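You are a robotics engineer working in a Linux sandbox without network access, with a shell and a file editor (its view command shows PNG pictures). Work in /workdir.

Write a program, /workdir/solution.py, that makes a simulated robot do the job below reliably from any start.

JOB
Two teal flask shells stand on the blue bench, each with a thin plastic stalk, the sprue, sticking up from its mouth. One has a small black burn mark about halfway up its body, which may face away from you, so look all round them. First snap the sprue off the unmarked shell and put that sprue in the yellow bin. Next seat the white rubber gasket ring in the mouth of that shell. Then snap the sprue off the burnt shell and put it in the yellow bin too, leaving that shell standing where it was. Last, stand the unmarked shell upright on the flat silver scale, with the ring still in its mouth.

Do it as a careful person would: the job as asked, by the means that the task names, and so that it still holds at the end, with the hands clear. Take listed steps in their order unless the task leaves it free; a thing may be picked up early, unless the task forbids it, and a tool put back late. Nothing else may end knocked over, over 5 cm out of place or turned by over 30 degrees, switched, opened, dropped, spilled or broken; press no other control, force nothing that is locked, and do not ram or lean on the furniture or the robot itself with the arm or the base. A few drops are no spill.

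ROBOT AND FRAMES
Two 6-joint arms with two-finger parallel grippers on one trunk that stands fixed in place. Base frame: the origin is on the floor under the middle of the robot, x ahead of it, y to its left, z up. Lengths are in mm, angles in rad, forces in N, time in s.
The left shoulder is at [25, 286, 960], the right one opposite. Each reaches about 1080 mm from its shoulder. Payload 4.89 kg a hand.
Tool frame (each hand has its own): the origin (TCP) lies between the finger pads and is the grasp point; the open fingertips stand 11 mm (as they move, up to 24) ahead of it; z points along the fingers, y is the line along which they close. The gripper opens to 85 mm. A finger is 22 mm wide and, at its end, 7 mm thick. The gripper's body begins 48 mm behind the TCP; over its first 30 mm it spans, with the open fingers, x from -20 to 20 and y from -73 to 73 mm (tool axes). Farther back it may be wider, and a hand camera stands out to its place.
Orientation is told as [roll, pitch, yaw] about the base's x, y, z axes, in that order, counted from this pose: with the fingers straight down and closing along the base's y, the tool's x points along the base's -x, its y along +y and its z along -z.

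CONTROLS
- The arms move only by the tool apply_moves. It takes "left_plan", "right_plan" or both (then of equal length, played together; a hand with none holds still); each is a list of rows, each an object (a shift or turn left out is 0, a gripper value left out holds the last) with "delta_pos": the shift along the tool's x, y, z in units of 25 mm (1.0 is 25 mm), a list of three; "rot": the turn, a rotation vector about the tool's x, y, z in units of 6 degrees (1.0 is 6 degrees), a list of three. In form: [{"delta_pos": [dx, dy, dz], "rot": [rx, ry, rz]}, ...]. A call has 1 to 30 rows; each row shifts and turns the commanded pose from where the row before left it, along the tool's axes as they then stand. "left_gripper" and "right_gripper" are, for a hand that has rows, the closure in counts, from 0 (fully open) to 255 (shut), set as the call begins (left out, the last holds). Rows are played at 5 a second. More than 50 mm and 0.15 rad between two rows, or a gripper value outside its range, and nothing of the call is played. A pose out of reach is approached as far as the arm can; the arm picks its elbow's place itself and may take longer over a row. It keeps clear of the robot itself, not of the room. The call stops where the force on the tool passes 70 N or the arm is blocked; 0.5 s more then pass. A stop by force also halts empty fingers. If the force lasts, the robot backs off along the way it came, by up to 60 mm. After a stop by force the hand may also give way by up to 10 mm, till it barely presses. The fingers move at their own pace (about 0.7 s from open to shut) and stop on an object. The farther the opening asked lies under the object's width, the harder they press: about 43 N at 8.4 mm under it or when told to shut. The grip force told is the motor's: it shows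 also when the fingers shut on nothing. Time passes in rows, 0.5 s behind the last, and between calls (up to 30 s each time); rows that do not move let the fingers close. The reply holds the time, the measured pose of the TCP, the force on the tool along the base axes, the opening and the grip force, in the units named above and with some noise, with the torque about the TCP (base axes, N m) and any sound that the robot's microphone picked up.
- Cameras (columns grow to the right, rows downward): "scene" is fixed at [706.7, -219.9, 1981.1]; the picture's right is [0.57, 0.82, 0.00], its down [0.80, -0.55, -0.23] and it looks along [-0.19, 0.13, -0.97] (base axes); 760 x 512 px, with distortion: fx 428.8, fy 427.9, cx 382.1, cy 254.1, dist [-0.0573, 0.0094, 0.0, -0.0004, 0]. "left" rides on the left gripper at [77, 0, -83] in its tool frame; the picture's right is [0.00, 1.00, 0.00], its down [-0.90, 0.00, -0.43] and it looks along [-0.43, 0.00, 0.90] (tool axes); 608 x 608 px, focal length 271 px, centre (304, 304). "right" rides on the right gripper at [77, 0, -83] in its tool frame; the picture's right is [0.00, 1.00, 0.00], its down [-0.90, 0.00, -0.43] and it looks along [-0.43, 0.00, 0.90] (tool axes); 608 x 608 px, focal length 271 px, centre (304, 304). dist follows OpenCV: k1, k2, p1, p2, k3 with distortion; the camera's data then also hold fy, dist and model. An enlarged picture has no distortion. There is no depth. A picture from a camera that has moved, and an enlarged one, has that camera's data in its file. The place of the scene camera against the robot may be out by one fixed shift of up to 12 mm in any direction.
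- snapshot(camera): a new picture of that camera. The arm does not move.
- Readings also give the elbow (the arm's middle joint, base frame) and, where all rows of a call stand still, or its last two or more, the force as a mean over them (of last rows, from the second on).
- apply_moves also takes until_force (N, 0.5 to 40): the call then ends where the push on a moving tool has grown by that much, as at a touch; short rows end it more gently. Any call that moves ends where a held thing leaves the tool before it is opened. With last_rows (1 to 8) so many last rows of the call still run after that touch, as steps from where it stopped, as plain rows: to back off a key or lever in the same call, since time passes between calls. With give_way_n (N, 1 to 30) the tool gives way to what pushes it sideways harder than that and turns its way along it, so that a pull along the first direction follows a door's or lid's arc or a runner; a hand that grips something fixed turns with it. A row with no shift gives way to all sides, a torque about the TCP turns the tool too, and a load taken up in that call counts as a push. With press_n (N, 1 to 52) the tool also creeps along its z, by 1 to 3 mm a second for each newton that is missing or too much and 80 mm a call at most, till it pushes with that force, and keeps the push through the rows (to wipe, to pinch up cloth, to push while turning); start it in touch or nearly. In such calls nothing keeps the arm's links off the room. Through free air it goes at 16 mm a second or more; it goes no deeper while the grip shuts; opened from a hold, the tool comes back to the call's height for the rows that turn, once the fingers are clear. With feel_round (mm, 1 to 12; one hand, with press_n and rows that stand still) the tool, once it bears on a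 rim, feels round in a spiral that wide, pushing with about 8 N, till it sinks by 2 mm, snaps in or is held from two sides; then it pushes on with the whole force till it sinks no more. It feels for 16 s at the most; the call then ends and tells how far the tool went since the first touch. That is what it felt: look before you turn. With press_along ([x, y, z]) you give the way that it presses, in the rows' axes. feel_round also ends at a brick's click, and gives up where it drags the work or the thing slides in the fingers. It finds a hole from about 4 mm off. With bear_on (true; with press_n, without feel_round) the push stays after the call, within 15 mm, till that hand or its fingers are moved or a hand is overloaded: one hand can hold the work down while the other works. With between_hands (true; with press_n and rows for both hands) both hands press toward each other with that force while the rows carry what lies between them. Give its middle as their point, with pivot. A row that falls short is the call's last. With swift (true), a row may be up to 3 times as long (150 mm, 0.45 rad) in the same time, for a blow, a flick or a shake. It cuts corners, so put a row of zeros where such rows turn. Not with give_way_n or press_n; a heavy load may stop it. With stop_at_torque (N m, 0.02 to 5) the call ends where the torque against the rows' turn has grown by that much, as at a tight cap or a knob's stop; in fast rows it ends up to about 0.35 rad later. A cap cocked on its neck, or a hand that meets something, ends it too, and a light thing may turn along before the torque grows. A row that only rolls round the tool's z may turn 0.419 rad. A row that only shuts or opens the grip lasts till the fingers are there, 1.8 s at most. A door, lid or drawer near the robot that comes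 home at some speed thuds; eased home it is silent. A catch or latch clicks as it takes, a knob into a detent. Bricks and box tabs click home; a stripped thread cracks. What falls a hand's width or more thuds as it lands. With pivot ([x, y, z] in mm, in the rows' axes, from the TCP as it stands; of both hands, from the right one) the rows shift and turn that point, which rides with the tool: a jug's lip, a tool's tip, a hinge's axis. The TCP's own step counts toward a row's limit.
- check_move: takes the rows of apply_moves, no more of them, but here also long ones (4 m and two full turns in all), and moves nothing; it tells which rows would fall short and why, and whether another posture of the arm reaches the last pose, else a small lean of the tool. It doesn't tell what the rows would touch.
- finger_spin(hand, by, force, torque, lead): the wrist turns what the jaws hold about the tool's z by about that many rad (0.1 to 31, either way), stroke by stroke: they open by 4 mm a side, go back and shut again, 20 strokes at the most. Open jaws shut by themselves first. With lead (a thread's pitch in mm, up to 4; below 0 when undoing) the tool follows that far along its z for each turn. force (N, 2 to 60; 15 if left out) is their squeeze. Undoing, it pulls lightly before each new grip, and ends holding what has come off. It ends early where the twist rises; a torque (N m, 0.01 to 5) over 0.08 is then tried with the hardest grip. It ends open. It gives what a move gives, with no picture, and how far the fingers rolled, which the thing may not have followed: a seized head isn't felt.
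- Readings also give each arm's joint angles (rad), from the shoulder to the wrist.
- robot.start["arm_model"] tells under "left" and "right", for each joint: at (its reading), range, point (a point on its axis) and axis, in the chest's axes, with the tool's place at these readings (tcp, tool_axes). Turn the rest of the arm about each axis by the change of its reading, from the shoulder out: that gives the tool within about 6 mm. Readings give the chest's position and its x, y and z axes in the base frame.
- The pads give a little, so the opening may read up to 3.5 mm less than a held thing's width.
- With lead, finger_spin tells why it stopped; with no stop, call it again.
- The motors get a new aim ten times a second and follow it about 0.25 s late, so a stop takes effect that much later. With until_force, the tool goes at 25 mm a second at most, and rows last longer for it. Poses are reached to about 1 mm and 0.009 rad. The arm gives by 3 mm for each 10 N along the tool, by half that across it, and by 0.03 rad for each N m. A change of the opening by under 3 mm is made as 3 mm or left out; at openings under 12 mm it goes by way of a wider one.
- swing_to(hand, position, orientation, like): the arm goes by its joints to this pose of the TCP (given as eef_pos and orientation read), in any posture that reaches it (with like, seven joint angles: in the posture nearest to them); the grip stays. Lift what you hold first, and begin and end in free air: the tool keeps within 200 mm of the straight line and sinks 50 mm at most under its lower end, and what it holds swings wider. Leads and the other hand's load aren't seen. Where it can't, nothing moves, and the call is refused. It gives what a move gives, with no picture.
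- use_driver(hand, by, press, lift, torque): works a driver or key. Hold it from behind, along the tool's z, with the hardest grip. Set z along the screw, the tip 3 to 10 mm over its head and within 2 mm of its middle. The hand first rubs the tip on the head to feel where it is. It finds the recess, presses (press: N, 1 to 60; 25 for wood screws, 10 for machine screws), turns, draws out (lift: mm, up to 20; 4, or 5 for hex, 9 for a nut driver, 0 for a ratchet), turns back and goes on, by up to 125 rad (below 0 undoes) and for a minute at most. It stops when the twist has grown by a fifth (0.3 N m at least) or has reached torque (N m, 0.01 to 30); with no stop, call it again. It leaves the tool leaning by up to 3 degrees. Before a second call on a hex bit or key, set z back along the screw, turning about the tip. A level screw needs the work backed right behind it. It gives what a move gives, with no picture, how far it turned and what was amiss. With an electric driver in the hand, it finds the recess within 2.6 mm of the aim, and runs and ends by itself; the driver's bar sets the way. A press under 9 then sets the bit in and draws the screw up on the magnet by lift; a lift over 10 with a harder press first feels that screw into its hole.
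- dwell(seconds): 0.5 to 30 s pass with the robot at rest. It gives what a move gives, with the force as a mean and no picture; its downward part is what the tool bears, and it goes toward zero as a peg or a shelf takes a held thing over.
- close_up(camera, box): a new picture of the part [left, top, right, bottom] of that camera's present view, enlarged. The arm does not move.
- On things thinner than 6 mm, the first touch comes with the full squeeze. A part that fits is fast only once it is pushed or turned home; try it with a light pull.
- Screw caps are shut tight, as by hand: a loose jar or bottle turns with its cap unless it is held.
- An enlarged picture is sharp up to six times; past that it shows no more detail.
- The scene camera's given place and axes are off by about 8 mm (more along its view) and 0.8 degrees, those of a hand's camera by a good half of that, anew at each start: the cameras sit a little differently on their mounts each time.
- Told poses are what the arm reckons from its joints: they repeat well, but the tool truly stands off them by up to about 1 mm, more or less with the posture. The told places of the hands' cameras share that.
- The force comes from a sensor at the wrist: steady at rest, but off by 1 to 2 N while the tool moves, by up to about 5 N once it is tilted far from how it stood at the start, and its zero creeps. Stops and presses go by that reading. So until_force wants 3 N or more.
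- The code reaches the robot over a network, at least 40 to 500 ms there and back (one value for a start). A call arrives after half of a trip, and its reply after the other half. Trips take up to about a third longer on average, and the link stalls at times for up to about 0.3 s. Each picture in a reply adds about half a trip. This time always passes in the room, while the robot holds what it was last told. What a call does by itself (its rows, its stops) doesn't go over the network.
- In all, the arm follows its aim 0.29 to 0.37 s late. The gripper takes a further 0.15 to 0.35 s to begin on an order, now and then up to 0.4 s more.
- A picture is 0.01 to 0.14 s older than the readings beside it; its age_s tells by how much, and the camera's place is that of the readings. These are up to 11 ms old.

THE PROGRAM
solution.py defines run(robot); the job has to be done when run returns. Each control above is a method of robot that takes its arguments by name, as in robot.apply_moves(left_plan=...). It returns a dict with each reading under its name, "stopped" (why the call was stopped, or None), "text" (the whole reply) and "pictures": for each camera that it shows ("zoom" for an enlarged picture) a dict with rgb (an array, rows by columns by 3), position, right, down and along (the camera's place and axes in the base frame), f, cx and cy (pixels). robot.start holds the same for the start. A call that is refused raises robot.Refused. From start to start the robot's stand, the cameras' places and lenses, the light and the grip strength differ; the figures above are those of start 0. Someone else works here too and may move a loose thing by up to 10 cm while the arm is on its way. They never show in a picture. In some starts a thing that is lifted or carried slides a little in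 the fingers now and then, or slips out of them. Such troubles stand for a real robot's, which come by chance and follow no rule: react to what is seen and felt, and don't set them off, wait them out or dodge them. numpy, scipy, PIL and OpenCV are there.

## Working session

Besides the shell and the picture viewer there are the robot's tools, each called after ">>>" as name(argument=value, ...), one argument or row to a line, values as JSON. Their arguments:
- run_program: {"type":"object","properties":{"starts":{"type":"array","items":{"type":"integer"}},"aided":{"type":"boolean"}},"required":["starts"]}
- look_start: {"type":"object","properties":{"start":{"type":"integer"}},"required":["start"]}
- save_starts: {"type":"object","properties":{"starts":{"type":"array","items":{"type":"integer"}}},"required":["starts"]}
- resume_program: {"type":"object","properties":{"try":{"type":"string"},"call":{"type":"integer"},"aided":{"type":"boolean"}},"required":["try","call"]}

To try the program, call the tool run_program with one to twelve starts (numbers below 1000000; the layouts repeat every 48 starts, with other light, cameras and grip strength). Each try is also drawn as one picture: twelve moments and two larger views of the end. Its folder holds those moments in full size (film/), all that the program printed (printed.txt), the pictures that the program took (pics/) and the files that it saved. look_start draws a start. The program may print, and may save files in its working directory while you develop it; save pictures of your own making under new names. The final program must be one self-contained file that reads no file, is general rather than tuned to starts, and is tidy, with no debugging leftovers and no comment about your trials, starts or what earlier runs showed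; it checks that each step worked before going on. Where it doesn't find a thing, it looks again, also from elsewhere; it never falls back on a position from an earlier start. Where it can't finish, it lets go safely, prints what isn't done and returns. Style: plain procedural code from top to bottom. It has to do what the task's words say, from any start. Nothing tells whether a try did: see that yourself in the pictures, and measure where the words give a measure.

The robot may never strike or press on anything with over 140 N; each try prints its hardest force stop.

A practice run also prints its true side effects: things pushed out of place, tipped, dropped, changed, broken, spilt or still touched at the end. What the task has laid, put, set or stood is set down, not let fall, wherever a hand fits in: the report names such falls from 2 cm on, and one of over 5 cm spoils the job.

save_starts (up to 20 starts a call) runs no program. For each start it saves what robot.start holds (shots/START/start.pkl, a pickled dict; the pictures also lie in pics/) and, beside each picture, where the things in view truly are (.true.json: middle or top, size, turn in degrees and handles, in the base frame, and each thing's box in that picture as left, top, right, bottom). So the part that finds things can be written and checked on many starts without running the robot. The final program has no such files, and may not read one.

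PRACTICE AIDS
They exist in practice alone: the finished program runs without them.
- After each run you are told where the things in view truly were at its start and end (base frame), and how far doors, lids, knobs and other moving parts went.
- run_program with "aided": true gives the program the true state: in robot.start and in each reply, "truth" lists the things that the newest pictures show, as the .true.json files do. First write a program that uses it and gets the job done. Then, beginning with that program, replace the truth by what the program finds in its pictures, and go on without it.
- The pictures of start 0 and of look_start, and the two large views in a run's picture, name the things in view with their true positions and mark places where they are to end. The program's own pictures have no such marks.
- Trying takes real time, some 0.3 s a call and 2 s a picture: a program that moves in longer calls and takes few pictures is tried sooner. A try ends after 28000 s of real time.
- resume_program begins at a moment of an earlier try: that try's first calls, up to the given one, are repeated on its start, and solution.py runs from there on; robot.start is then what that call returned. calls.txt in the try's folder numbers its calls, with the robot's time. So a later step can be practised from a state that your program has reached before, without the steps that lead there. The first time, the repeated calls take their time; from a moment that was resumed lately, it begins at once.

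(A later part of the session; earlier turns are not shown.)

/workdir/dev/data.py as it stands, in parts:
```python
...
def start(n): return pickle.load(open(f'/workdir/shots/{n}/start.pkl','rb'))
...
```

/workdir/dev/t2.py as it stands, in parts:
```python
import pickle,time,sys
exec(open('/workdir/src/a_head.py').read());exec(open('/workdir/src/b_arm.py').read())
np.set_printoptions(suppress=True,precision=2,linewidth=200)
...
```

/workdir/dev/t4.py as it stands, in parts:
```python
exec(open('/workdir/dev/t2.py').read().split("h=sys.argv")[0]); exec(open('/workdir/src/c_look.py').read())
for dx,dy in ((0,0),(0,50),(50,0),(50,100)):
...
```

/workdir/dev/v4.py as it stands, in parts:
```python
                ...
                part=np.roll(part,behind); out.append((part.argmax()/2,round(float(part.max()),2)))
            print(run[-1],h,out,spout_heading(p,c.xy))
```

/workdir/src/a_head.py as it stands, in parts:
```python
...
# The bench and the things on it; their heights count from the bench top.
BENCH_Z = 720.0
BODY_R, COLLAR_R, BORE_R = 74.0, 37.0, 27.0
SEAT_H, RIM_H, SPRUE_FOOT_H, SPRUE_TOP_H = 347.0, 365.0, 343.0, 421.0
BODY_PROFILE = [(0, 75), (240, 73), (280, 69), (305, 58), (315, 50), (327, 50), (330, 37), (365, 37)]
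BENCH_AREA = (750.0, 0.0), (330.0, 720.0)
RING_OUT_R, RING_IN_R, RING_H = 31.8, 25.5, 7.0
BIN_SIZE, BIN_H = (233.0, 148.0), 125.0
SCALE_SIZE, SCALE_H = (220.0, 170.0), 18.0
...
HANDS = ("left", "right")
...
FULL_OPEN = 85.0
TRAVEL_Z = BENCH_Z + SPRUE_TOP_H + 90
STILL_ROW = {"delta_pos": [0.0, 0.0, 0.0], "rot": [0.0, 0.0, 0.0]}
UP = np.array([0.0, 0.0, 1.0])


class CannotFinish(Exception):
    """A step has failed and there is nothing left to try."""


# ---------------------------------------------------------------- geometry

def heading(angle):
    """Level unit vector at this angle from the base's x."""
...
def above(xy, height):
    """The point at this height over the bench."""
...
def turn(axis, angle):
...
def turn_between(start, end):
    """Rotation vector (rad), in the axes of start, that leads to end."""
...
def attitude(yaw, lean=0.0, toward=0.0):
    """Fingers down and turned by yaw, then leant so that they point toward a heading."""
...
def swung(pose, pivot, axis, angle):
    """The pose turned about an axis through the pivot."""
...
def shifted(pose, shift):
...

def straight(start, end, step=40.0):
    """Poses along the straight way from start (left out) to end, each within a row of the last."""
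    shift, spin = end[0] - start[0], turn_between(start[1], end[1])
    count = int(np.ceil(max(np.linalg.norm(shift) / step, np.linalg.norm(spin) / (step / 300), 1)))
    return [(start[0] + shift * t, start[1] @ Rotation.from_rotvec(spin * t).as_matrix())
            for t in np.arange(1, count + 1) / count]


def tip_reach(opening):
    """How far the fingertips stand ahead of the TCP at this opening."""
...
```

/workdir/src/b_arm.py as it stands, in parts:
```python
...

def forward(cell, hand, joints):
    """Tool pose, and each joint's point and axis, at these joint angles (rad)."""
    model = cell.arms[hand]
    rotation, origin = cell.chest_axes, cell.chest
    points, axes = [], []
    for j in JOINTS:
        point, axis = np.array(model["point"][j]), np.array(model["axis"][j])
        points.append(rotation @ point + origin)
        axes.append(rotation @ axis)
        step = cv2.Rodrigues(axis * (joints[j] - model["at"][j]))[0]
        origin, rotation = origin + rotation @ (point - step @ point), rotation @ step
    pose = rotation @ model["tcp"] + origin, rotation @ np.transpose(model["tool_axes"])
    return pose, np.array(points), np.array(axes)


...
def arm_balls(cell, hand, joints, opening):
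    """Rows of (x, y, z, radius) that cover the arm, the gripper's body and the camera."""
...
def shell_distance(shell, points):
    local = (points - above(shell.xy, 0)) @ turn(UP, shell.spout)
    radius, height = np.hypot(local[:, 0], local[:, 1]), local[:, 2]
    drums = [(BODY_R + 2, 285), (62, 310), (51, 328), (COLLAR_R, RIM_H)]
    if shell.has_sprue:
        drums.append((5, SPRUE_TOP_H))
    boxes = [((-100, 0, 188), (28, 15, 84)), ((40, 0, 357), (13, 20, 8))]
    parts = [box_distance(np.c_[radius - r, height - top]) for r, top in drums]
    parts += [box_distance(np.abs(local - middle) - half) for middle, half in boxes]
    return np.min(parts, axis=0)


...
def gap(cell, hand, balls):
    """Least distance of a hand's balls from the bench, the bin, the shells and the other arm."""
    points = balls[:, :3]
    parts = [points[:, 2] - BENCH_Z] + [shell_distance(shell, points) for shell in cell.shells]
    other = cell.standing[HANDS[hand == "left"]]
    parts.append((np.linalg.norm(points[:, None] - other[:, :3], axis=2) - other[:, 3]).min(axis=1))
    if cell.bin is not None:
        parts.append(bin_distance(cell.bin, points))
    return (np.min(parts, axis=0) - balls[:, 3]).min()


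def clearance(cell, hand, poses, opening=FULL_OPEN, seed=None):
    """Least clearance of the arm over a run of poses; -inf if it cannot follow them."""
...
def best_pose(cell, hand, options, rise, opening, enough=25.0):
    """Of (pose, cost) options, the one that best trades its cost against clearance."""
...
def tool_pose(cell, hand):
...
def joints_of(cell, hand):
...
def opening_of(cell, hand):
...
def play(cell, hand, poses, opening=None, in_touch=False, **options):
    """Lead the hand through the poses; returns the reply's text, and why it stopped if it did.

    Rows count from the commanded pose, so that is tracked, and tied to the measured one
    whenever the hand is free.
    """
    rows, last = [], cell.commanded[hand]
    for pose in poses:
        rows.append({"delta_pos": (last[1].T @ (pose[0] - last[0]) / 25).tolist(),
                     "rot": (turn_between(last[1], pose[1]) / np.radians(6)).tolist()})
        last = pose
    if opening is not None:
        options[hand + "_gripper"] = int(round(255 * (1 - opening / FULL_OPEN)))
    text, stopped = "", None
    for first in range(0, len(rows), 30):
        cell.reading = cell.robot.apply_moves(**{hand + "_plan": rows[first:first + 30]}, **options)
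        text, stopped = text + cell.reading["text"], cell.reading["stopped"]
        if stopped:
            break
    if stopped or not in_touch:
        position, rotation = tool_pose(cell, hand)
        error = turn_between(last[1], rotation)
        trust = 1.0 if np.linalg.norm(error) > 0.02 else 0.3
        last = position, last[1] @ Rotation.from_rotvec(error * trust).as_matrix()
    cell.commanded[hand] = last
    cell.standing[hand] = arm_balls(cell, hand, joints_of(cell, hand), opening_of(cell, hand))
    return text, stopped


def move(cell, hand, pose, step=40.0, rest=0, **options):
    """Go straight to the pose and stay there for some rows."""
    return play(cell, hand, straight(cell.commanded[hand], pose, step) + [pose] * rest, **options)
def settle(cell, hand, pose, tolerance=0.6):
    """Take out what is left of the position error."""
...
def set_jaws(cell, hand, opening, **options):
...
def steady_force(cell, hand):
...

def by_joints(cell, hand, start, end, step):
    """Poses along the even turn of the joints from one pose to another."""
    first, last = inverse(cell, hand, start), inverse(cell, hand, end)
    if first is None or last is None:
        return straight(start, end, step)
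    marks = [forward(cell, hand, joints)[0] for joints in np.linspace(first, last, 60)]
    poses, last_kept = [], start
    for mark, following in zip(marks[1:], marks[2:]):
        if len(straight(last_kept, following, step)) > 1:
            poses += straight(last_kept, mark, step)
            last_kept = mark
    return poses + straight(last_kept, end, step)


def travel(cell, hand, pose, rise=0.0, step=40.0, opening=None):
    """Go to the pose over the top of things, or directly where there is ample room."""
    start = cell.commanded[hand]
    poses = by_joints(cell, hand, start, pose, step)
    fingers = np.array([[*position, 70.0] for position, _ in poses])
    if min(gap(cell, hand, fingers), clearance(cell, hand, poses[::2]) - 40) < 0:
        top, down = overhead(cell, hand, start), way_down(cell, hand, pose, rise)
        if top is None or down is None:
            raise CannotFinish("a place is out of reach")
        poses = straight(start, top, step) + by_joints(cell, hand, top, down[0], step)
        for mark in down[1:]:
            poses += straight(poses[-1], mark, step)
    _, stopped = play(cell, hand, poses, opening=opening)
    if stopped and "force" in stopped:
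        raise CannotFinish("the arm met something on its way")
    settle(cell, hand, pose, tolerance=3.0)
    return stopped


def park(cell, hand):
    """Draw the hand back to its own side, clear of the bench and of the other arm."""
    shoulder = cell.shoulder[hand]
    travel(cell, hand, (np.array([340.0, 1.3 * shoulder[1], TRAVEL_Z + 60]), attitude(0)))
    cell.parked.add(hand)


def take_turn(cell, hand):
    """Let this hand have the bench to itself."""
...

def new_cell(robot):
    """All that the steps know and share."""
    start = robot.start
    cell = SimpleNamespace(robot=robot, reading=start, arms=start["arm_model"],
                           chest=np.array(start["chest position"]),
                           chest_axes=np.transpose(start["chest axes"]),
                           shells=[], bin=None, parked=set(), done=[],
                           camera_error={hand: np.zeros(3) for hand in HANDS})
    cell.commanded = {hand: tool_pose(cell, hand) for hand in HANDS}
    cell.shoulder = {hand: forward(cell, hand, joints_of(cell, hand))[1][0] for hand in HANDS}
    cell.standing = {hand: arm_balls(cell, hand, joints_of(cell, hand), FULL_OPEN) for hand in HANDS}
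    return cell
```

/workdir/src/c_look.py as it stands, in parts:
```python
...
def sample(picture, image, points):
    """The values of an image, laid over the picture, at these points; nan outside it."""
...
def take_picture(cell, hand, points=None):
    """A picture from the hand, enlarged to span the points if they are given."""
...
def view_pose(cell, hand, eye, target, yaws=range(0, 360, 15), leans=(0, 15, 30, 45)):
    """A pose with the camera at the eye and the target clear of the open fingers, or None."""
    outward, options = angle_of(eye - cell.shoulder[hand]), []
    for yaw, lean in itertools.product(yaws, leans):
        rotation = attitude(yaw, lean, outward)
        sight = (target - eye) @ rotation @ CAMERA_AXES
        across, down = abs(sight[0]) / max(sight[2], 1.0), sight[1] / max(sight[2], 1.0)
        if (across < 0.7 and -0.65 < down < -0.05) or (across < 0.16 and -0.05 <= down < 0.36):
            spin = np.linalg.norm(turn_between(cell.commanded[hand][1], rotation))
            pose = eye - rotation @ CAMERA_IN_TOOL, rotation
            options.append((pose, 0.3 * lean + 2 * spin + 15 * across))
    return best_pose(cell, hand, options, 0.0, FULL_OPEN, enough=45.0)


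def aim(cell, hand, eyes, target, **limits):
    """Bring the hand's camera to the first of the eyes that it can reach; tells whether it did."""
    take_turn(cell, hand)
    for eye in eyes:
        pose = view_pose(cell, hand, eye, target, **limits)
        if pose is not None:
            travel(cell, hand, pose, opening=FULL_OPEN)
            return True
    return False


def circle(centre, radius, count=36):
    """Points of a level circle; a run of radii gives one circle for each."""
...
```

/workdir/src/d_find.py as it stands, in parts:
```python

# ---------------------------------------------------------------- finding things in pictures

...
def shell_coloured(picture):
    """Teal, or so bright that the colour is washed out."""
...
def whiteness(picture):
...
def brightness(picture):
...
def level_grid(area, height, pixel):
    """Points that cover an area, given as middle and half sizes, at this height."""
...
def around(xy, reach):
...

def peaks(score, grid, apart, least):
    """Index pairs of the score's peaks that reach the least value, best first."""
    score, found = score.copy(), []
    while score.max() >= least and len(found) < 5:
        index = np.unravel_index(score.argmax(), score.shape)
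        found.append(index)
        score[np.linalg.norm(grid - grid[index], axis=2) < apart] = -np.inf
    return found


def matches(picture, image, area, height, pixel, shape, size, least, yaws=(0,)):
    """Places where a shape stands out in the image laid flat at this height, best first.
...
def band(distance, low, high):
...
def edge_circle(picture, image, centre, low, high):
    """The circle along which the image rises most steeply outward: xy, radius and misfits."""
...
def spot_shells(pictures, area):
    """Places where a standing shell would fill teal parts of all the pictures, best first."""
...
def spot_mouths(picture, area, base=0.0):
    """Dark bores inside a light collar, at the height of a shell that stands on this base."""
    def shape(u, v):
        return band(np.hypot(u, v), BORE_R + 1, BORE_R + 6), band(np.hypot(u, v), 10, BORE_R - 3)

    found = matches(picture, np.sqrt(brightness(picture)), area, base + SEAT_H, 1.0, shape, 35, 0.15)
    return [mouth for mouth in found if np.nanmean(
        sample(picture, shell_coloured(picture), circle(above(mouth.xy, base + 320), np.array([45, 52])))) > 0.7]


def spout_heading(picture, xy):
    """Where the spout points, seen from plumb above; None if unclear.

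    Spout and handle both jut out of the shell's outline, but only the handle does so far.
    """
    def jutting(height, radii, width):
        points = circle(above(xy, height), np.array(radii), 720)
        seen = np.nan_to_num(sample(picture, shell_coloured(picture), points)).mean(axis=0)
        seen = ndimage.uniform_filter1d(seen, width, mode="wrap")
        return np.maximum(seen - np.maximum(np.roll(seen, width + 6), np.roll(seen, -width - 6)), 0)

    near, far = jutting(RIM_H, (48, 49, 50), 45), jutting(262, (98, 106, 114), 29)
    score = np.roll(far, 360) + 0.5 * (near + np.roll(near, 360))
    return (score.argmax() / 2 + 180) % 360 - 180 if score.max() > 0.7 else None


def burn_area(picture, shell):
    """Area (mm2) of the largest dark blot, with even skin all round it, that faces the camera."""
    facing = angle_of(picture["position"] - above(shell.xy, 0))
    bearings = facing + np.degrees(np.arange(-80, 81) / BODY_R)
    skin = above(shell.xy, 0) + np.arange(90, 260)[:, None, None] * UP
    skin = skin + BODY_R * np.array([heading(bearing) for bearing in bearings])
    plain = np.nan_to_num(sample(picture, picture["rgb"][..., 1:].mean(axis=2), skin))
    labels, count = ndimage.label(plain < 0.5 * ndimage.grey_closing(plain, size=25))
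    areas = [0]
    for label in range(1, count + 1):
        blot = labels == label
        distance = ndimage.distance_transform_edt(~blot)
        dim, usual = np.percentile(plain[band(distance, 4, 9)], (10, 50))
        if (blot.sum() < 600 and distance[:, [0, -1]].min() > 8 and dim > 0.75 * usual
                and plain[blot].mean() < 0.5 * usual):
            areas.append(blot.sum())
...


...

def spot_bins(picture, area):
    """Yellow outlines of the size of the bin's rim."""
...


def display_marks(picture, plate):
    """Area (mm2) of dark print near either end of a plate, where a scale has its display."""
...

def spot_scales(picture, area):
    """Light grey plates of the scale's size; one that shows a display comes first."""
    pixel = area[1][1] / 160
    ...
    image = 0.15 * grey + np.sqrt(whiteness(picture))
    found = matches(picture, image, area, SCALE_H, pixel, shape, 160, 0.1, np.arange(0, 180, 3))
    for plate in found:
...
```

```bash
cd /workdir && python3 - <<'EOF'
s=open('src/a_head.py').read()
s=s.replace('''BODY_PROFILE = [(0, 75), (240, 73), (280, 69), (305, 58), (315, 50), (327, 50), (330, 37), (365, 37)]
BENCH_AREA = (750.0, 0.0), (330.0, 720.0)
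RING_OUT_R''','''HANDLE_R, HANDLE_H, HANDLE_WIDTH, STALK_WIDTH = 118.0, 258.0, 26.0, 6.5
RING_OUT_R''')
s=s.replace('''BENCH_Z = 720.0
''','''BENCH_Z = 720.0
BENCH_AREA = (750.0, 0.0), (330.0, 720.0)
''')
s=s.replace('''UP = np.array([0.0, 0.0, 1.0])

''','''UP = np.array([0.0, 0.0, 1.0])

# How the work is done; heights count from the bench top.
TRIES = 4
HIGH_EYE, SIDE_EYE, SCALE_EYE, LOW_EYE = 555.0, 530.0, 420.0, 210.0
SWEEP = [np.array([x, y]) for x in (600.0, 780.0) for y in (300.0, 50.0, -200.0, -450.0)]
CARRY_H = 45.0

''')
s=s.replace('''    """A step has failed and there is nothing left to try."""
''','''    """A step has failed and there is nothing left to try."""


class Dropped(Exception):
    """What a hand was carrying has left it."""
''')
s=s.replace('''def straight(start''','''def backed(pose, distance):
    """The pose drawn back along the fingers."""
    return shifted(pose, -distance * pose[1][:, 2])


def apart(first, second):
    """Level distance between two places."""
    return np.linalg.norm(np.asarray(first)[:2] - np.asarray(second)[:2])


def straight(start''')
open('src/a_head.py','w').write(s)

s=open('src/b_arm.py').read()
s=s.replace('''    local = (points - above(shell.xy, 0)) @''','''    local = (points - above(shell.xy, shell.base)) @''')
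s=s.replace('''    other = cell.standing[HANDS[hand == "left"]]''','''    other = cell.standing[other_hand(hand)]''')
s=s.replace('''def forward(cell''','''def other_hand(hand):
    return HANDS[hand == "left"]


def hand_for(place):
    """The hand on whose side a place lies."""
    return "left" if place[1] > 0 else "right"


def forward(cell''')
s=s.replace('''    cell.standing[hand] = arm_balls(cell, hand, joints_of(cell, hand), opening_of(cell, hand))
    return text, stopped
''','''    cell.standing[hand] = arm_balls(cell, hand, joints_of(cell, hand), opening_of(cell, hand))
    if hand in cell.release and (opening_of(cell, hand) < 3 or stopped and "force" not in stopped):
        del cell.release[hand]
        raise Dropped
    return text, stopped
''')
s=s.replace('''def by_joints(''','''def touch_down(cell, hand, pose, force):
    """Go slowly down to the pose till the hand or its load bears on something; tells if it does."""
    free = steady_force(cell, hand)[2]
    for _ in range(TRIES):
        if not move(cell, hand, pose, step=3, until_force=force)[1]:
            return False
        move(cell, hand, shifted(cell.commanded[hand], -1.5 * UP), in_touch=True)
        if steady_force(cell, hand)[2] - free > 0.6 * force:
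            return True
    return False


def let_go(cell, hand):
    set_jaws(cell, hand, cell.release.pop(hand), in_touch=True)


def by_joints(''')
s=s.replace('''[*position, 70.0]''','''[*position, 95.0]''')
s=s.replace('''    _, stopped = play(cell, hand, poses, opening=opening)
    if stopped and "force" in stopped:
        raise CannotFinish("the arm met something on its way")
    settle(cell, hand, pose, tolerance=3.0)
    return stopped
''','''    if play(cell, hand, poses, opening=opening)[1]:
        raise CannotFinish("the arm met something on its way")
    settle(cell, hand, pose, tolerance=3.0)
''')
s=s.replace('''    """Go to the pose over the top of things, or directly where there is ample room."""
''','''    """Go to the pose over the top of things, or directly where there is ample room."""
    cell.parked.discard(hand)
''')
a=s.index('def park('); b=s.index('def new_cell')
s=s[:a]+'''def park(cell, *hands):
    """Draw each hand back to its own side, clear of the bench and of the other arm."""
    for hand in hands:
        if hand not in cell.parked:
            place = np.array([340.0, 1.3 * cell.shoulder[hand][1], TRAVEL_Z + 60])
            travel(cell, hand, (place, attitude(0)))
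            cell.parked.add(hand)


'''+s[b:]
s=s.replace('''    """All that the steps know and share."""''','''    """All that the steps know and share; release holds, for each laden hand, the opening that frees it."""''')
s=s.replace("parked=set(), done=[],","parked=set(), release={},")
open('src/b_arm.py','w').write(s)

s=open('src/c_look.py').read()
s=s.replace('''    take_turn(cell, hand)
''','''    park(cell, other_hand(hand))
''')
s=s.replace("travel(cell, hand, pose, opening=FULL_OPEN)","travel(cell, hand, pose, opening=None if hand in cell.release else FULL_OPEN)")
s=s.replace('''    """A pose with the camera at the eye and the target clear of the open fingers, or None."""''','''    """A pose with the camera at the eye and the target clear of the fingers, or None."""''')
s=s.replace('''        if (across < 0.7 and -0.65 < down < -0.05) or (across < 0.16 and -0.05 <= down < 0.36):''','''        between_fingers = hand not in cell.release and across < 0.16 and -0.05 <= down < 0.36
        if between_fingers or (across < 0.7 and -0.65 < down < -0.05):''')
open('src/c_look.py','w').write(s)

s=open('src/d_find.py').read()
s=s.replace("def peaks(score, grid, apart, least):","def peaks(score, grid, spacing, least):").replace("axis=2) < apart]","axis=2) < spacing]")
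s=s.replace("pixel=1","pixel=1").replace("shape, 35, 0.15)","shape, 35, 0.12)")
s=s.replace('''    Spout and handle both jut out of the shell's outline, but only the handle does so far.
''','''    Spout, handle and the sprue's crossbar lie in one line; only the handle juts out far.
''')
s=s.replace('''    near, far = jutting(RIM_H, (48, 49, 50), 45), jutting(262, (98, 106, 114), 29)
    score = np.roll(far, 360) + 0.5 * (near + np.roll(near, 360))''','''    line = jutting(RIM_H, (48, 49, 50), 45) + jutting(SEAT_H, (15, 18, 21), 17)
    score = np.roll(jutting(HANDLE_H, (98, 106, 114), 29), 360) + 0.4 * (line + np.roll(line, 360))''')
s=s.replace("score.max() > 0.7 else None","score.max() > 0.6 else None")
a=s.index('def burn_area')
s=s[:a]+'''def sprue_shows(mouth):
    """Whether something light lies across the dark bore."""
    inside = sample(mouth.zoom, brightness(mouth.zoom), circle(mouth.seat, np.arange(2.0, 20.0), 120))
    return np.mean(inside > 0.3) > 0.06


def gasket_fit(mouth):
    """The share of the seat that white rubber covers, and that rubber's outer circle."""
    red, green, _ = np.float32(cv2.split(mouth.zoom["rgb"]))
    paleness, top = (red + 1) / (green + 10), mouth.seat + RING_H * UP
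    cover = np.mean(sample(mouth.zoom, paleness, circle(top, 28.5, 90)) > 0.87)
    xy, radius, misfit = edge_circle(mouth.zoom, -paleness, top, 26, 37)
    return SimpleNamespace(cover=cover, xy=xy, radius=radius, misfit=np.percentile(np.abs(misfit), 80))


'''+s[a:]
s=s.replace('''def spot_bins(''','''def ring_on_fingers(picture, pose):
    """Whether a white arc stands round the fingertips, on the camera's side."""
    arcs = np.array([[radius * heading(angle) + (0, 0, 18) for angle in range(-35, 36, 5)]
                     for radius in range(16, 42, 2)])
    profile = np.mean(sample(picture, whiteness(picture), pose[0] + arcs @ pose[1].T), axis=1)
    return profile.max() - max(profile[0], profile[-1]) > 0.15


def spot_sprues(picture, area):
    """Teal T shapes that lie flat; yaw leads from the crossbar along the stalk."""
    def shape(u, v):
        stalk, crossbar = band(u, -30, 32), band(u, -38, -34) & (np.abs(v) < 22)
        return (stalk & (np.abs(v) < 2)) | crossbar, stalk & band(v, 7, 12), stalk & band(v, -12, -7)

    return matches(picture, shell_coloured(picture), area, 3, 1.5, shape, 45, 0.5, np.arange(0, 360, 6))


def spot_bins(''')
a=s.index('def spot_scales')
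s=s[:a]+s[a:].replace('def spot_scales','def spot_plates').replace("of the scale's size; one that shows a display comes first.","of the scale's size.")
a=s.index('    found = matches(picture, image, area, SCALE_H')
s=s[:a]+'''    return matches(picture, image, area, SCALE_H, pixel, shape, 160, 0.08, np.arange(0, 180, 3))


def spot_scales(picture, area):
    return [plate for plate in spot_plates(picture, area) if display_marks(picture, plate) > 120]
'''
open('src/d_find.py','w').write(s)
EOF
cat > src/e_job.py <<'EOF'


# ---------------------------------------------------------------- looking for things

def places_to_look(cell, guess, last):
    """Where a thing last was, then where the scene camera shows its like, then all over the bench."""
    if last is not None:
        yield last
    park(cell, *HANDS)
    for thing in guess(cell.robot.snapshot(camera="scene")["pictures"]["scene"], BENCH_AREA):
        yield thing.xy
    yield from SWEEP


def find(cell, hand, name, spot, eye, last=None, guess=None, level=0.0, **limits):
    """Find a thing with spot, in a picture taken from right above it at the eye's height."""
    for place in places_to_look(cell, guess or spot, last):
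        for _ in range(3):
            eyes = [above(place, height) for height in (eye, HIGH_EYE)]
            if not aim(cell, hand, eyes, above(place, level), **limits):
                break
            picture = take_picture(cell, hand)
            found = spot(picture, around(place, 0.55 * (HIGH_EYE - level) + 30))
            if not found:
                break
            if apart(found[0].xy, place) < 0.1 * (HIGH_EYE - level):
                found[0].picture = picture
                return found[0]
            place = found[0].xy
    raise CannotFinish(f"the {name} was not found")


def find_bin(cell, hand):
    cell.bin = find(cell, hand, "bin", spot_bins, HIGH_EYE, cell.bin and cell.bin.xy)


def measure_mouth(cell, hand, xy, base):
    """The bore's middle and apparent radius, from an enlarged picture."""
    zoom = take_picture(cell, hand, circle(above(xy, base + SEAT_H), 55))
    xy, radius, _ = edge_circle(zoom, brightness(zoom), above(xy, base + SEAT_H), 20, 31)
    return SimpleNamespace(xy=xy, radius=radius, zoom=zoom, seat=above(xy, base + SEAT_H))


def find_mouth(cell, hand, shell=None, **limits):
    """Find the mouth of this shell, or with none given, of a shell that is not yet known."""
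    base = shell.base if shell else 0.0

    def not_others(found):
        return [thing for thing in found
                if all(other is shell or apart(thing.xy, other.xy) > BODY_R for other in cell.shells)]

    return find(cell, hand, "shell", lambda picture, area: not_others(spot_mouths(picture, area, base)),
                HIGH_EYE + base, shell and shell.xy,
                lambda picture, area: not_others(spot_shells([picture], area)), base + SEAT_H, **limits)


def locate_shell(cell, hand, shell, **limits):
    """Bring the shell's place and heading up to date from plumb above; returns its mouth."""
    found = find_mouth(cell, hand, shell, **limits)
    mouth = measure_mouth(cell, hand, found.xy, shell.base)
    spout = spout_heading(found.picture, mouth.xy, shell.base)
    if spout is not None and (shell.has_sprue or apart(mouth.xy, shell.xy) > 20):
        shell.spout, shell.handle_seen = spout, True
    shell.xy = mouth.xy
    return mouth


def stays_put(cell, hand, shell):
    """Whether the shell's mouth, seen from where the hand is, is where it was."""
    found = spot_mouths(take_picture(cell, hand), around(shell.xy, 30), shell.base)
    return bool(found) and apart(found[0].xy, shell.xy) < 6


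# ---------------------------------------------------------------- which shell is which

def calibrate(cell, hand, shell):
    """Learn how the hand's camera sits, from one mouth seen with the hand turned both ways."""
    for _ in range(TRIES):
        first = locate_shell(cell, hand, shell, yaws=[-90], leans=[0])
        rotation = tool_pose(cell, hand)[1]
        second = locate_shell(cell, hand, shell, yaws=[90], leans=[0])
        if apart(first.xy, second.xy) < 24 and shell.handle_seen:
            shell.xy = (first.xy + second.xy) / 2
            depth = (HIGH_EYE - SEAT_H) * (1 - 2 * BORE_R / (first.radius + second.radius))
            cell.camera_error[hand] = np.r_[first.xy - shell.xy, depth] @ rotation
            return
    raise CannotFinish("a shell could not be measured")


def look_round(cell, hand, shell, first_bearing):
    """The area of the largest burn mark that shows from four sides of the shell."""
    areas = [0]
    body = np.array([circle(above(shell.xy, height), BODY_R + 16) for height in (60, 290)])
    for bearing in range(first_bearing, first_bearing + 360, 90):
        eyes = [above(shell.xy, SIDE_EYE) + distance * heading(bearing) for distance in (280, 230, 180)]
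        if aim(cell, hand, eyes, above(shell.xy, 180)):
            areas.append(burn_area(take_picture(cell, hand, body), shell))
    return max(areas)


def new_shell(xy):
    return SimpleNamespace(xy=xy, base=0.0, spout=0.0, handle_seen=False, has_sprue=True)


def survey(cell):
    """Find both shells and look all round them; returns the unmarked and the burnt one."""
    guesses = spot_shells(list(cell.robot.start["pictures"].values()), BENCH_AREA)
    cell.shells = [new_shell(guess.xy) for guess in guesses[:2]]
    for hand in HANDS[len(cell.shells):]:
        cell.shells.append(new_shell(find_mouth(cell, hand).xy))
    cell.shells.sort(key=lambda shell: -shell.xy[1])
    for first_bearing in (45, 0, 20):
        burns = []
        for hand, shell in zip(HANDS, cell.shells):
            if cell.camera_error[hand].any():
                locate_shell(cell, hand, shell)
            else:
                calibrate(cell, hand, shell)
            burns.append(look_round(cell, hand, shell, first_bearing))
        if max(burns) > max(15, 2 * min(burns)):
            return [cell.shells[index] for index in np.argsort(burns)]
    raise CannotFinish("the burnt shell could not be told from the other")


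# ---------------------------------------------------------------- sprues

def stalk_pose(cell, hand, shell):
    """A grip near the top of the stalk, with the hand leaning away from the handle."""
    side, options = np.sign(cell.shoulder[hand][1]), []
    for lean, toward in [(0, 90), (0, 45), *itertools.product((20, 35, 45), (75, 60, 45, 30))]:
        pose = above(shell.xy, SPRUE_TOP_H - 9), attitude(180 - side * toward, lean, -side * toward)
        options.append((backed(pose, 14), 0.2 * lean))
    pose = best_pose(cell, hand, options, 60, 30, enough=20)
    if pose is None:
        raise CannotFinish("the sprue is out of reach")
    return pose


def take_handle(cell, hand, hold):
    """Close in on the handle and grip it; tells whether it is held."""
    if move(cell, hand, hold, step=20, until_force=8)[1]:
        return False
    settle(cell, hand, hold)
    set_jaws(cell, hand, 0)
    return abs(opening_of(cell, hand) - HANDLE_WIDTH) < 4


def take_stalk(cell, hand, grip):
    """Come down astride the stalk and grip it; tells whether it is held."""
    move(cell, hand, shifted(grip, 30 * UP), opening=30)
    settle(cell, hand, shifted(grip, 30 * UP))
    if move(cell, hand, grip, step=15, until_force=6)[1]:
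        return False
    set_jaws(cell, hand, 0)
    return abs(opening_of(cell, hand) - STALK_WIDTH) < 3


def break_off(cell, hand, foot):
    """Pull and bend the gripped stalk till it snaps, and lift it; tells whether it came along."""
    grip = cell.commanded[hand]
    axis = np.cross(UP, grip[1][:, 1])
    for count in range(1, 9):
        pull = shifted(swung(grip, foot, axis, 0.8 * min(count, 3)), 2 * count * UP)
        text, stopped = move(cell, hand, pull, rest=2, in_touch=True)
        if stopped or "pop" in text:
            break
    _, stopped = move(cell, hand, shifted(grip, 45 * UP), step=15, until_force=10)
    return not stopped and opening_of(cell, hand) > 3


def snap_sprue(cell, hand, shell):
    """One try, with the other hand steadying the shell by its handle.

    Returns where the sprue's foot is in the tool's frame, or None if the hand has no sprue.
    """
    holder, foot = other_hand(hand), None
    grip = stalk_pose(cell, hand, shell)
    travel(cell, hand, shifted(grip, 70 * UP), opening=70)
    if not stays_put(cell, hand, shell):
        return None
    hold = (above(shell.xy, HANDLE_H) - HANDLE_R * heading(shell.spout),
            attitude(shell.spout, 22, shell.spout))
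    travel(cell, holder, backed(hold, 70), opening=55)
    if stays_put(cell, hand, shell) and take_handle(cell, holder, hold):
        xy = measure_mouth(cell, hand, shell.xy, 0).xy
        grip, shell.xy = shifted(grip, np.r_[xy - shell.xy, 0]), xy
        if take_stalk(cell, hand, grip) and break_off(cell, hand, above(xy, SPRUE_FOOT_H)):
            foot = (above(xy, SPRUE_FOOT_H) - grip[0]) @ grip[1]
            cell.release[hand], shell.has_sprue = 22, False
        else:
            set_jaws(cell, hand, 30, in_touch=True)
            move(cell, hand, shifted(grip, 70 * UP), step=20)
    set_jaws(cell, holder, 55)
    move(cell, holder, backed(hold, 70), step=25)
    park(cell, holder)
    return foot


def bin_pose(cell, hand, foot):
    """A pose that has the sprue's foot on the floor of the bin and the hand clear of its walls."""
    length, width, options = heading(cell.bin.yaw), heading(cell.bin.yaw - 90), []
    for along, across, yaw, toward in itertools.product(
            (-30, 0, 30), (-25, -10, 10, 25), (-105, -75, 75, 105), (-150, -30, 30, 150)):
        rotation = attitude(cell.bin.yaw + yaw, 22, cell.bin.yaw + toward)
        position = above(cell.bin.xy, 4) + along * length + across * width - rotation @ foot
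        if abs((position - above(cell.bin.xy, 0)) @ width) < 55:
            options.append(((position, rotation), 0.1 * abs(across) + 0.03 * abs(along)))
    pose = best_pose(cell, hand, options, 130, 15)
    if pose is None:
        raise CannotFinish("the hand cannot reach into the bin")
    return pose


def lay_in_bin(cell, hand, foot):
    """Lower the held sprue till it bears on the floor of the bin, and leave it there."""
    for _ in range(TRIES):
        pose = bin_pose(cell, hand, foot)
        travel(cell, hand, shifted(pose, 140 * UP), step=30)
        seen = spot_bins(take_picture(cell, hand), around(cell.bin.xy, 260))
        if seen and apart(seen[0].xy, cell.bin.xy) < 20:
            break
        last = cell.bin.xy
        find_bin(cell, hand)
        if apart(last, cell.bin.xy) < 8:
            travel(cell, hand, shifted(pose, 140 * UP), step=30)
            break
    else:
        raise CannotFinish("the bin does not stay in its place")
    move(cell, hand, shifted(pose, 35 * UP), step=25)
    lower = [shifted(pose, -depth * UP) for depth in range(10, 60, 5)]
    lowest = [pose, *itertools.takewhile(lambda low: clearance(cell, hand, [low], 22) > 2, lower)][-1]
    touch_down(cell, hand, lowest, 3)
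    let_go(cell, hand)
    move(cell, hand, shifted(pose, 140 * UP), step=25)


def in_bin(cell, xy):
    local = (above(xy, 0) - above(cell.bin.xy, 0)) @ turn(UP, cell.bin.yaw)
    return np.all(np.abs(local[:2]) < np.array(BIN_SIZE) / 2)


def pick_up_sprue(cell, hand):
    """Find a sprue that lies on the bench and take it by its stalk; returns like snap_sprue."""
    def spot(picture, area):
        return [sprue for sprue in spot_sprues(picture, area) if not in_bin(cell, sprue.xy)]

    sprue = find(cell, hand, "fallen sprue", spot, LOW_EYE, tool_pose(cell, hand)[0][:2])
    options = [(backed((above(sprue.xy, 0), attitude(sprue.yaw + flip, lean, sprue.yaw)), 24), abs(lean) / 3)
               for flip in (0, 180) for lean in (0, 15, -15, 30, -30)]
    grip = best_pose(cell, hand, options, 50, 30)
    if grip is None:
        raise CannotFinish("the fallen sprue is out of reach")
    travel(cell, hand, shifted(grip, 40 * UP), rise=30, opening=30)
    touch_down(cell, hand, shifted(grip, -4 * UP), 4)
    move(cell, hand, shifted(tool_pose(cell, hand), 1.5 * UP))
    set_jaws(cell, hand, 0)
    move(cell, hand, shifted(grip, 50 * UP), step=15)
    if opening_of(cell, hand) < 3:
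        return None
    cell.release[hand] = 22
    return np.array([0.0, 0.0, 45.0])


def trim(cell, shell):
    """Snap the shell's sprue off and put it in the bin."""
    hand = hand_for(heading(shell.spout))
    find_bin(cell, hand)
    for _ in range(TRIES + 1):
        try:
            foot = snap_sprue(cell, hand, shell) if shell.has_sprue else pick_up_sprue(cell, hand)
            if foot is not None:
                lay_in_bin(cell, hand, foot)
                return
        except Dropped:
            if in_bin(cell, tool_pose(cell, hand)[0]):
                move(cell, hand, shifted(cell.commanded[hand], 140 * UP), step=25)
        shell.has_sprue = sprue_shows(locate_shell(cell, hand, shell))
    raise CannotFinish("a sprue could not be brought to the bin")


# ---------------------------------------------------------------- the gasket ring

def upright_pose(cell, hand, position, yaws, opening):
    """Fingers straight down at the position, turned to whichever of the yaws suits best."""
    options = [((position, attitude(yaw)), np.linalg.norm(turn_between(cell.commanded[hand][1], attitude(yaw))))
               for yaw in yaws]
    pose = best_pose(cell, hand, options, 40, opening, enough=15)
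    if pose is None:
        raise CannotFinish("the hand cannot stand upright over the ring or the mouth")
    return pose


def pick_up_ring(cell, hand, last):
    """Spread the fingers inside the ring, which keeps it round; returns where it lay."""
    ring = find(cell, hand, "ring", spot_rings, LOW_EYE, last)
    zoom = take_picture(cell, hand, circle(above(ring.xy, 0), 70))
    xy, _, _ = edge_circle(zoom, -whiteness(zoom), above(ring.xy, RING_H - 2), 28.5, 36)
    grip = upright_pose(cell, hand, above(xy, 24), range(0, 360, 30), 37)
    travel(cell, hand, shifted(grip, 30 * UP), rise=30, opening=22)
    settle(cell, hand, shifted(grip, 30 * UP))
    move(cell, hand, grip, step=10, rest=1, until_force=6)
    if tool_pose(cell, hand)[0][2] - grip[0][2] < 2.5:
        set_jaws(cell, hand, 37)
    move(cell, hand, shifted(grip, 40 * UP), step=15)
    if ring_on_fingers(take_picture(cell, hand), tool_pose(cell, hand)):
        cell.release[hand] = 24
    return xy


def lay_ring(cell, hand, shell):
    """Lower the ring till it rests in the funnel of the mouth, and leave it there."""
    locate_shell(cell, hand, shell)
    pose = upright_pose(cell, hand, above(shell.xy, SEAT_H + 25), [shell.spout, shell.spout + 180], 37)
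    travel(cell, hand, shifted(pose, 35 * UP), step=25)
    settle(cell, hand, shifted(pose, 35 * UP))
    move(cell, hand, shifted(pose, 18 * UP), step=8)
    touch_down(cell, hand, pose, 3)
    let_go(cell, hand)
    move(cell, hand, shifted(pose, 25 * UP), step=10)


def press_ring(cell, hand, shell):
    """Press the ring home all round, two opposite places at a time, a little deeper each time."""
    opening = 44
    for angle, height in ((90, 4), (0, 1), (90, -1), (45, -1), (135, -1), (0, -1)):
        yaws = shell.spout - angle + np.array([0, 180])
        top = upright_pose(cell, hand, above(shell.xy, SEAT_H + 45), yaws, opening)
        move(cell, hand, top, opening=opening)
        settle(cell, hand, top)
        down = above(shell.xy, SEAT_H + RING_H + height + tip_reach(opening)), top[1]
        move(cell, hand, down, step=4, rest=2, in_touch=True, until_force=30)
        move(cell, hand, top, step=15)


def is_seated(mouth):
    """A seated ring is squeezed smaller by its seat, and is round and true to the bore."""
    fit = gasket_fit(mouth)
    return (fit.cover > 0.8 and mouth.radius < BORE_R - 0.6 and fit.radius < RING_OUT_R - 0.3
            and fit.misfit < 0.8 and apart(fit.xy, mouth.xy) < 1)


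def seat_gasket(cell, shell):
    """Fetch the ring, lay it in the shell's mouth and press it home."""
    hand, last, in_mouth = hand_for(shell.xy), None, False
    for _ in range(TRIES + 1):
        try:
            if not in_mouth:
                last = pick_up_ring(cell, hand, last)
                if hand not in cell.release:
                    continue
                lay_ring(cell, hand, shell)
            press_ring(cell, hand, shell)
        except Dropped:
            pass
        mouth = locate_shell(cell, hand, shell)
        if is_seated(mouth):
            return
        in_mouth = gasket_fit(mouth).cover > 0.15
    raise CannotFinish("the ring could not be seated")


# ---------------------------------------------------------------- onto the scale

def carried(pose, shell, xy, angle, height):
    """Where a hand that grips the shell is, once the shell is at xy, turned, with its base this high."""
    return shifted(swung(pose, above(shell.xy, 0), UP, angle), np.r_[xy - shell.xy, height - shell.base])


def shell_route(cell, hand, shell, goal):
    """Places along the shortest way with one bend that keeps the shell clear of tall things."""
    def route(via):
        return np.vstack([np.linspace(shell.xy, via, 10), np.linspace(via, goal, 10)[1:]])

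    def cost(via):
        balls = [np.array([[*above(xy, CARRY_H + BODY_R), BODY_R]]) for xy in route(via)]
        squeeze = sum(max(40 - gap(cell, hand, ball), 0) ** 2 for ball in balls)
        return apart(shell.xy, via) + apart(via, goal) + squeeze / 4 + apart(via, middle) / 20

    middle = (shell.xy + goal) / 2
    vias = level_grid(around(middle, 25 * (apart(shell.xy, goal) // 45)), 0, 25)[..., :2].reshape(-1, 2)
    return route(min(vias, key=cost))


def plan_carry(cell, hand, shell, goal):
    """A grip on the shell's collar, and the hand's poses from there to over the goal."""
    shells, best, best_score = cell.shells, None, 0.0
    cell.shells = [other for other in shells if other is not shell]
    route = shell_route(cell, hand, shell, goal)
    for skew, angle in itertools.product((-15, 0, 15), (0, -15, 15, -30, 30, -45, 45)):
        grip = above(shell.xy, shell.base + 353), attitude(shell.spout + skew + 180, 25, shell.spout + skew)
        way = [carried(grip, shell, xy, share * angle, CARRY_H)
               for xy, share in zip(route, np.linspace(0, 1, len(route)))]
        score = min(clearance(cell, hand, [shifted(grip, 60 * UP), grip, *way[::2], shifted(way[-1], 55 * UP)]), 40)
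        if score - abs(angle) / 10 > best_score:
            best, best_score = (grip, way, angle), score - abs(angle) / 10
    cell.shells = shells
    if best is None:
        raise CannotFinish("there is no way to carry the shell to the scale")
    return best


def carry_shell(cell, hand, shell, goal):
    """One try at carrying the shell, by its collar and just clear of the bench, onto the scale."""
    grip, way, angle = plan_carry(cell, hand, shell, goal)
    travel(cell, hand, shifted(grip, 60 * UP), opening=FULL_OPEN)
    if not stays_put(cell, hand, shell):
        return
    if not move(cell, hand, grip, step=15, until_force=6)[1]:
        settle(cell, hand, grip)
        set_jaws(cell, hand, 0, in_touch=True)
    if abs(opening_of(cell, hand) - 2 * COLLAR_R) < 4:
        cell.release[hand] = FULL_OPEN
        try:
            poses = [cell.commanded[hand]]
            for pose in way:
                poses += straight(poses[-1], pose, 20)
            if play(cell, hand, poses[1:])[1]:
                raise CannotFinish("the shell met something on its way")
            settle(cell, hand, way[-1])
            if not touch_down(cell, hand, shifted(way[-1], (SCALE_H - CARRY_H - 10) * UP), 4):
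                raise CannotFinish("the scale is not under the shell")
            let_go(cell, hand)
            shell.base, shell.spout = SCALE_H, shell.spout + angle
        except Dropped:
            shell.base = 0.0
        shell.xy = tool_pose(cell, hand)[0][:2]
    set_jaws(cell, hand, FULL_OPEN)
    move(cell, hand, shifted(cell.commanded[hand], 60 * UP), step=15)


def stand_on_scale(cell, shell):
    """Stand the shell in the middle of the scale, and see that the ring is still in it."""
    hand = hand_for(shell.xy - 2 * heading(shell.spout)[:2] * 1000)
    scale = find(cell, hand, "scale", spot_scales, SCALE_EYE, guess=spot_plates)
    for _ in range(TRIES + 1):
        mouth = locate_shell(cell, hand, shell)
        if gasket_fit(mouth).cover < 0.8:
            raise CannotFinish("the ring is no longer in the mouth")
        if shell.base == SCALE_H and apart(shell.xy, scale.xy) < 9:
            return
        carry_shell(cell, hand, shell, scale.xy)
    raise CannotFinish("the shell could not be stood on the scale")


# ---------------------------------------------------------------- the job

def clear_hands(cell):
    """Set down whatever is still held, and draw both hands back."""
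    for hand in HANDS:
        try:
            if hand in cell.release:
                position, rotation = cell.commanded[hand]
                touch_down(cell, hand, (above(position, 24), rotation), 4)
                let_go(cell, hand)
            elif hand not in cell.parked:
                set_jaws(cell, hand, max(opening_of(cell, hand), 45))
            park(cell, hand)
        except (CannotFinish, Dropped, cell.robot.Refused):
            print(f"The {hand} hand could not be drawn back.")


def run(robot):
    cell = new_cell(robot)
    to_do = ["the unmarked shell's sprue is not in the bin", "the ring is not seated",
             "the burnt shell's sprue is not in the bin", "the unmarked shell is not on the scale"]
    try:
        unmarked, burnt = survey(cell)
        trim(cell, unmarked)
        to_do.pop(0)
        seat_gasket(cell, unmarked)
        to_do.pop(0)
        trim(cell, burnt)
        to_do.pop(0)
        stand_on_scale(cell, unmarked)
        print("The job is done.")
    except (CannotFinish, robot.Refused) as trouble:
        print(f"Stopped because {trouble}: {'; '.join(to_do)}.")
    clear_hands(cell)
EOF
python3 - <<'EOF'
s=open('/workdir/src/d_find.py').read()
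s=s.replace("def spout_heading(picture, xy):","def spout_heading(picture, xy, base):").replace("points = circle(above(xy, height), np.array(radii), 720)","points = circle(above(xy, base + height), np.array(radii), 720)")
open('/workdir/src/d_find.py','w').write(s)
EOF
cat > dev/trace.py <<'EOF'


# ================= development trace (not part of the final program)
import functools, time as _time
_LOG=[]; _CELL=[None]
def _fmt(v):
    if isinstance(v,SimpleNamespace): return '{'+' '.join(f'{k}={_fmt(x)}' for k,x in vars(v).items() if k not in('zoom','picture','seat') and not isinstance(x,dict))+'}' if not hasattr(v,'robot') else ''
    if isinstance(v,np.ndarray): return str(np.round(v,1).tolist()) if v.size<5 else 'M'
    if isinstance(v,(float,np.floating)): return f'{v:.2f}'
    if isinstance(v,(tuple,list)): return '('+','.join(_fmt(x) for x in v[:4])+')'
    if isinstance(v,dict): return 'pic'
    if callable(v): return ''
    return str(v)
def _log(s): _LOG.append(f"{_CELL[0].reading['t'] if _CELL[0] else 0:6.1f} c{_N[0]} {s}")
_N=[0]; _COUNT={}
def _wrap(name):
    f=globals()[name]
    def g(*a,**k):
        _COUNT[name]=_COUNT.get(name,0)+1
        try: r=f(*a,**k)
        except Exception as e: _log(f'{name} RAISED {e!r}'); raise
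        extra=''
        if name=='touch_down': extra=' at '+_fmt(tool_pose(a[0],a[1])[0])
        _log(f"{name}({' '.join(filter(None,map(_fmt,a)))[:90]}) -> {_fmt(r)}{extra}"); return r
    globals()[name]=g
for _n in 'find find_mouth measure_mouth spout_heading stays_put calibrate look_round burn_area take_handle take_stalk break_off snap_sprue bin_pose lay_in_bin pick_up_sprue trim pick_up_ring ring_on_fingers lay_ring press_ring gasket_fit is_seated plan_carry carry_shell touch_down sprue_shows spot_bins spot_scales spot_rings spot_sprues find_bin'.split(): _wrap(_n)
class _Robot:
    def __init__(s,r): s.r=r; s.start=r.start; s.Refused=r.Refused; s.seen={}
    def __getattr__(s,n):
        def call(**k):
            _N[0]+=1; r=getattr(s.r,n)(**k)
            odd=[l for l in r['text'].split('\n') if l.startswith(('stopped','heard','the ')) or 'short' in l]
            if odd or r.get('stopped'):
                _log(f"!! {odd} {r.get('stopped')}")
                if (r.get('stopped') and 'changed' not in r['stopped']) or 'thud' in r['text']: print('c',_N[0],odd)
            for t in r.get('truth',[]):
                if 'centre' in t and t['name']!='sprue':
                    c=np.array(t['centre'],float)
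                    if np.linalg.norm(c-s.seen.get(t['name'],c))>2: _log(f"   truth {t['name']} {t['centre']} {t.get('yaw')} {t.get('tilt')}")
                    s.seen[t['name']]=c
            return r
        return call
_new_cell=new_cell
def new_cell(robot):
    _CELL[0]=_new_cell(robot); return _CELL[0]
_run=run
def run(robot):
    try: _run(_Robot(robot))
    finally:
        open('log.txt','w').write('\n'.join(_LOG)+'\n')
        usual=dict(snap_sprue=2,pick_up_sprue=0,pick_up_ring=1,press_ring=1,carry_shell=1,look_round=2,find_bin=2,find=13)
        print('t',_CELL[0].reading['t'],{k:_COUNT.get(k,0) for k in usual if _COUNT.get(k,0)!=usual[k]})
EOF
cat > build.sh <<'EOF'
#!/bin/bash
cd /workdir; cat src/a_head.py src/b_arm.py src/c_look.py src/d_find.py src/e_job.py "$@" > solution.py; python3 -m py_compile solution.py; wc -l solution.py
EOF
chmod +x build.sh; ./build.sh dev/trace.py; sed -i 's/spout_heading(p,c.xy)/spout_heading(p,c.xy,0)/' dev/v4.py; python3 dev/v4.py | awk '{print $NF}' | tr '\n' ' '
```

```text
1222 solution.py
90.0 90.5 89.5 89.5 90.0 90.0 88.5 90.0 89.5 89.5 89.5 90.5 88.0 89.0 89.5 90.5 90.5 90.0 90.5 90.0 90.0 90.0 89.5 90.0 
```

>>> run_program(
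  starts=[0],
  aided=true,
)

```text
start 0: the program ran to its end; ended at 392 s after 178 calls; force stops 0; side effects: none; picture: runs/019_start0/film.png
truly, at the start (base frame, mm): untrimmed flask shell middle [585.0, 126.0, 903.0], turned -90.0 degrees; sprue middle [585.0, 150.0, 1102.0], turned -90.0 degrees; sample bin middle [580.0, -100.0, 782.0], turned 0.0 degrees; gasket ring middle [650.0, 350.0, 723.0]; shell top [585.0, 150.0, 1067.0], turned -90.0 degrees; flask shell with a black burn mark middle [585.0, -374.0, 903.0], turned -90.0 degrees; sprue middle [585.0, -350.0, 1102.0], turned -90.0 degrees; bench scale middle [840.0, -240.0, 729.0], turned -90.0 degrees
truly, at the end (base frame, mm): untrimmed flask shell middle [836.0, -266.0, 921.0], turned -91.0 degrees; sprue middle [548.0, -118.0, 727.0], turned 176.0 degrees; sample bin middle [580.0, -100.0, 782.0], turned 0.0 degrees; gasket ring middle [837.0, -241.0, 1094.0]; shell top [837.0, -242.0, 1085.0], turned -91.0 degrees; flask shell with a black burn mark middle [585.0, -374.0, 903.0], turned -90.0 degrees; sprue middle [549.0, -85.0, 735.0], turned 137.0 degrees; bench scale middle [840.0, -240.0, 729.0], turned -90.0 degrees
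truly, parts that move: power switch of the foil press turns from 0 (shut) to 90 (open) degrees: 90 at the start, 90 to 90 on the way, 90 at the end; air valve of the foil press turns from 90 (shut) to 0 (open) degrees: 0 at the start, 0 to 0 on the way, 0 at the end; bench scale tare button slides from 0 (shut) to 2 (open) mm: -0 at the start, -0 to -0 on the way, -0 at the end; stamp button of the foil press slides from 0 (shut) to 6 (open) mm: -0 at the start, -0 to -0 on the way, -0 at the end; dwell switch of the foil press turns from 0 (shut) to 90 (open) degrees: 0 at the start, 0 to 0 on the way, 0 at the end; stop button of the foil press slides from 0 (shut) to 6 (open) mm: -0 at the start, -0 to -0 on the way, -0 at the end; heat switch of the foil press turns from 0 (shut) to 90 (open) degrees: 90 at the start, 90 to 90 on the way, 90 at the end
The job is done.
t 391.6 {'find': 12}
```

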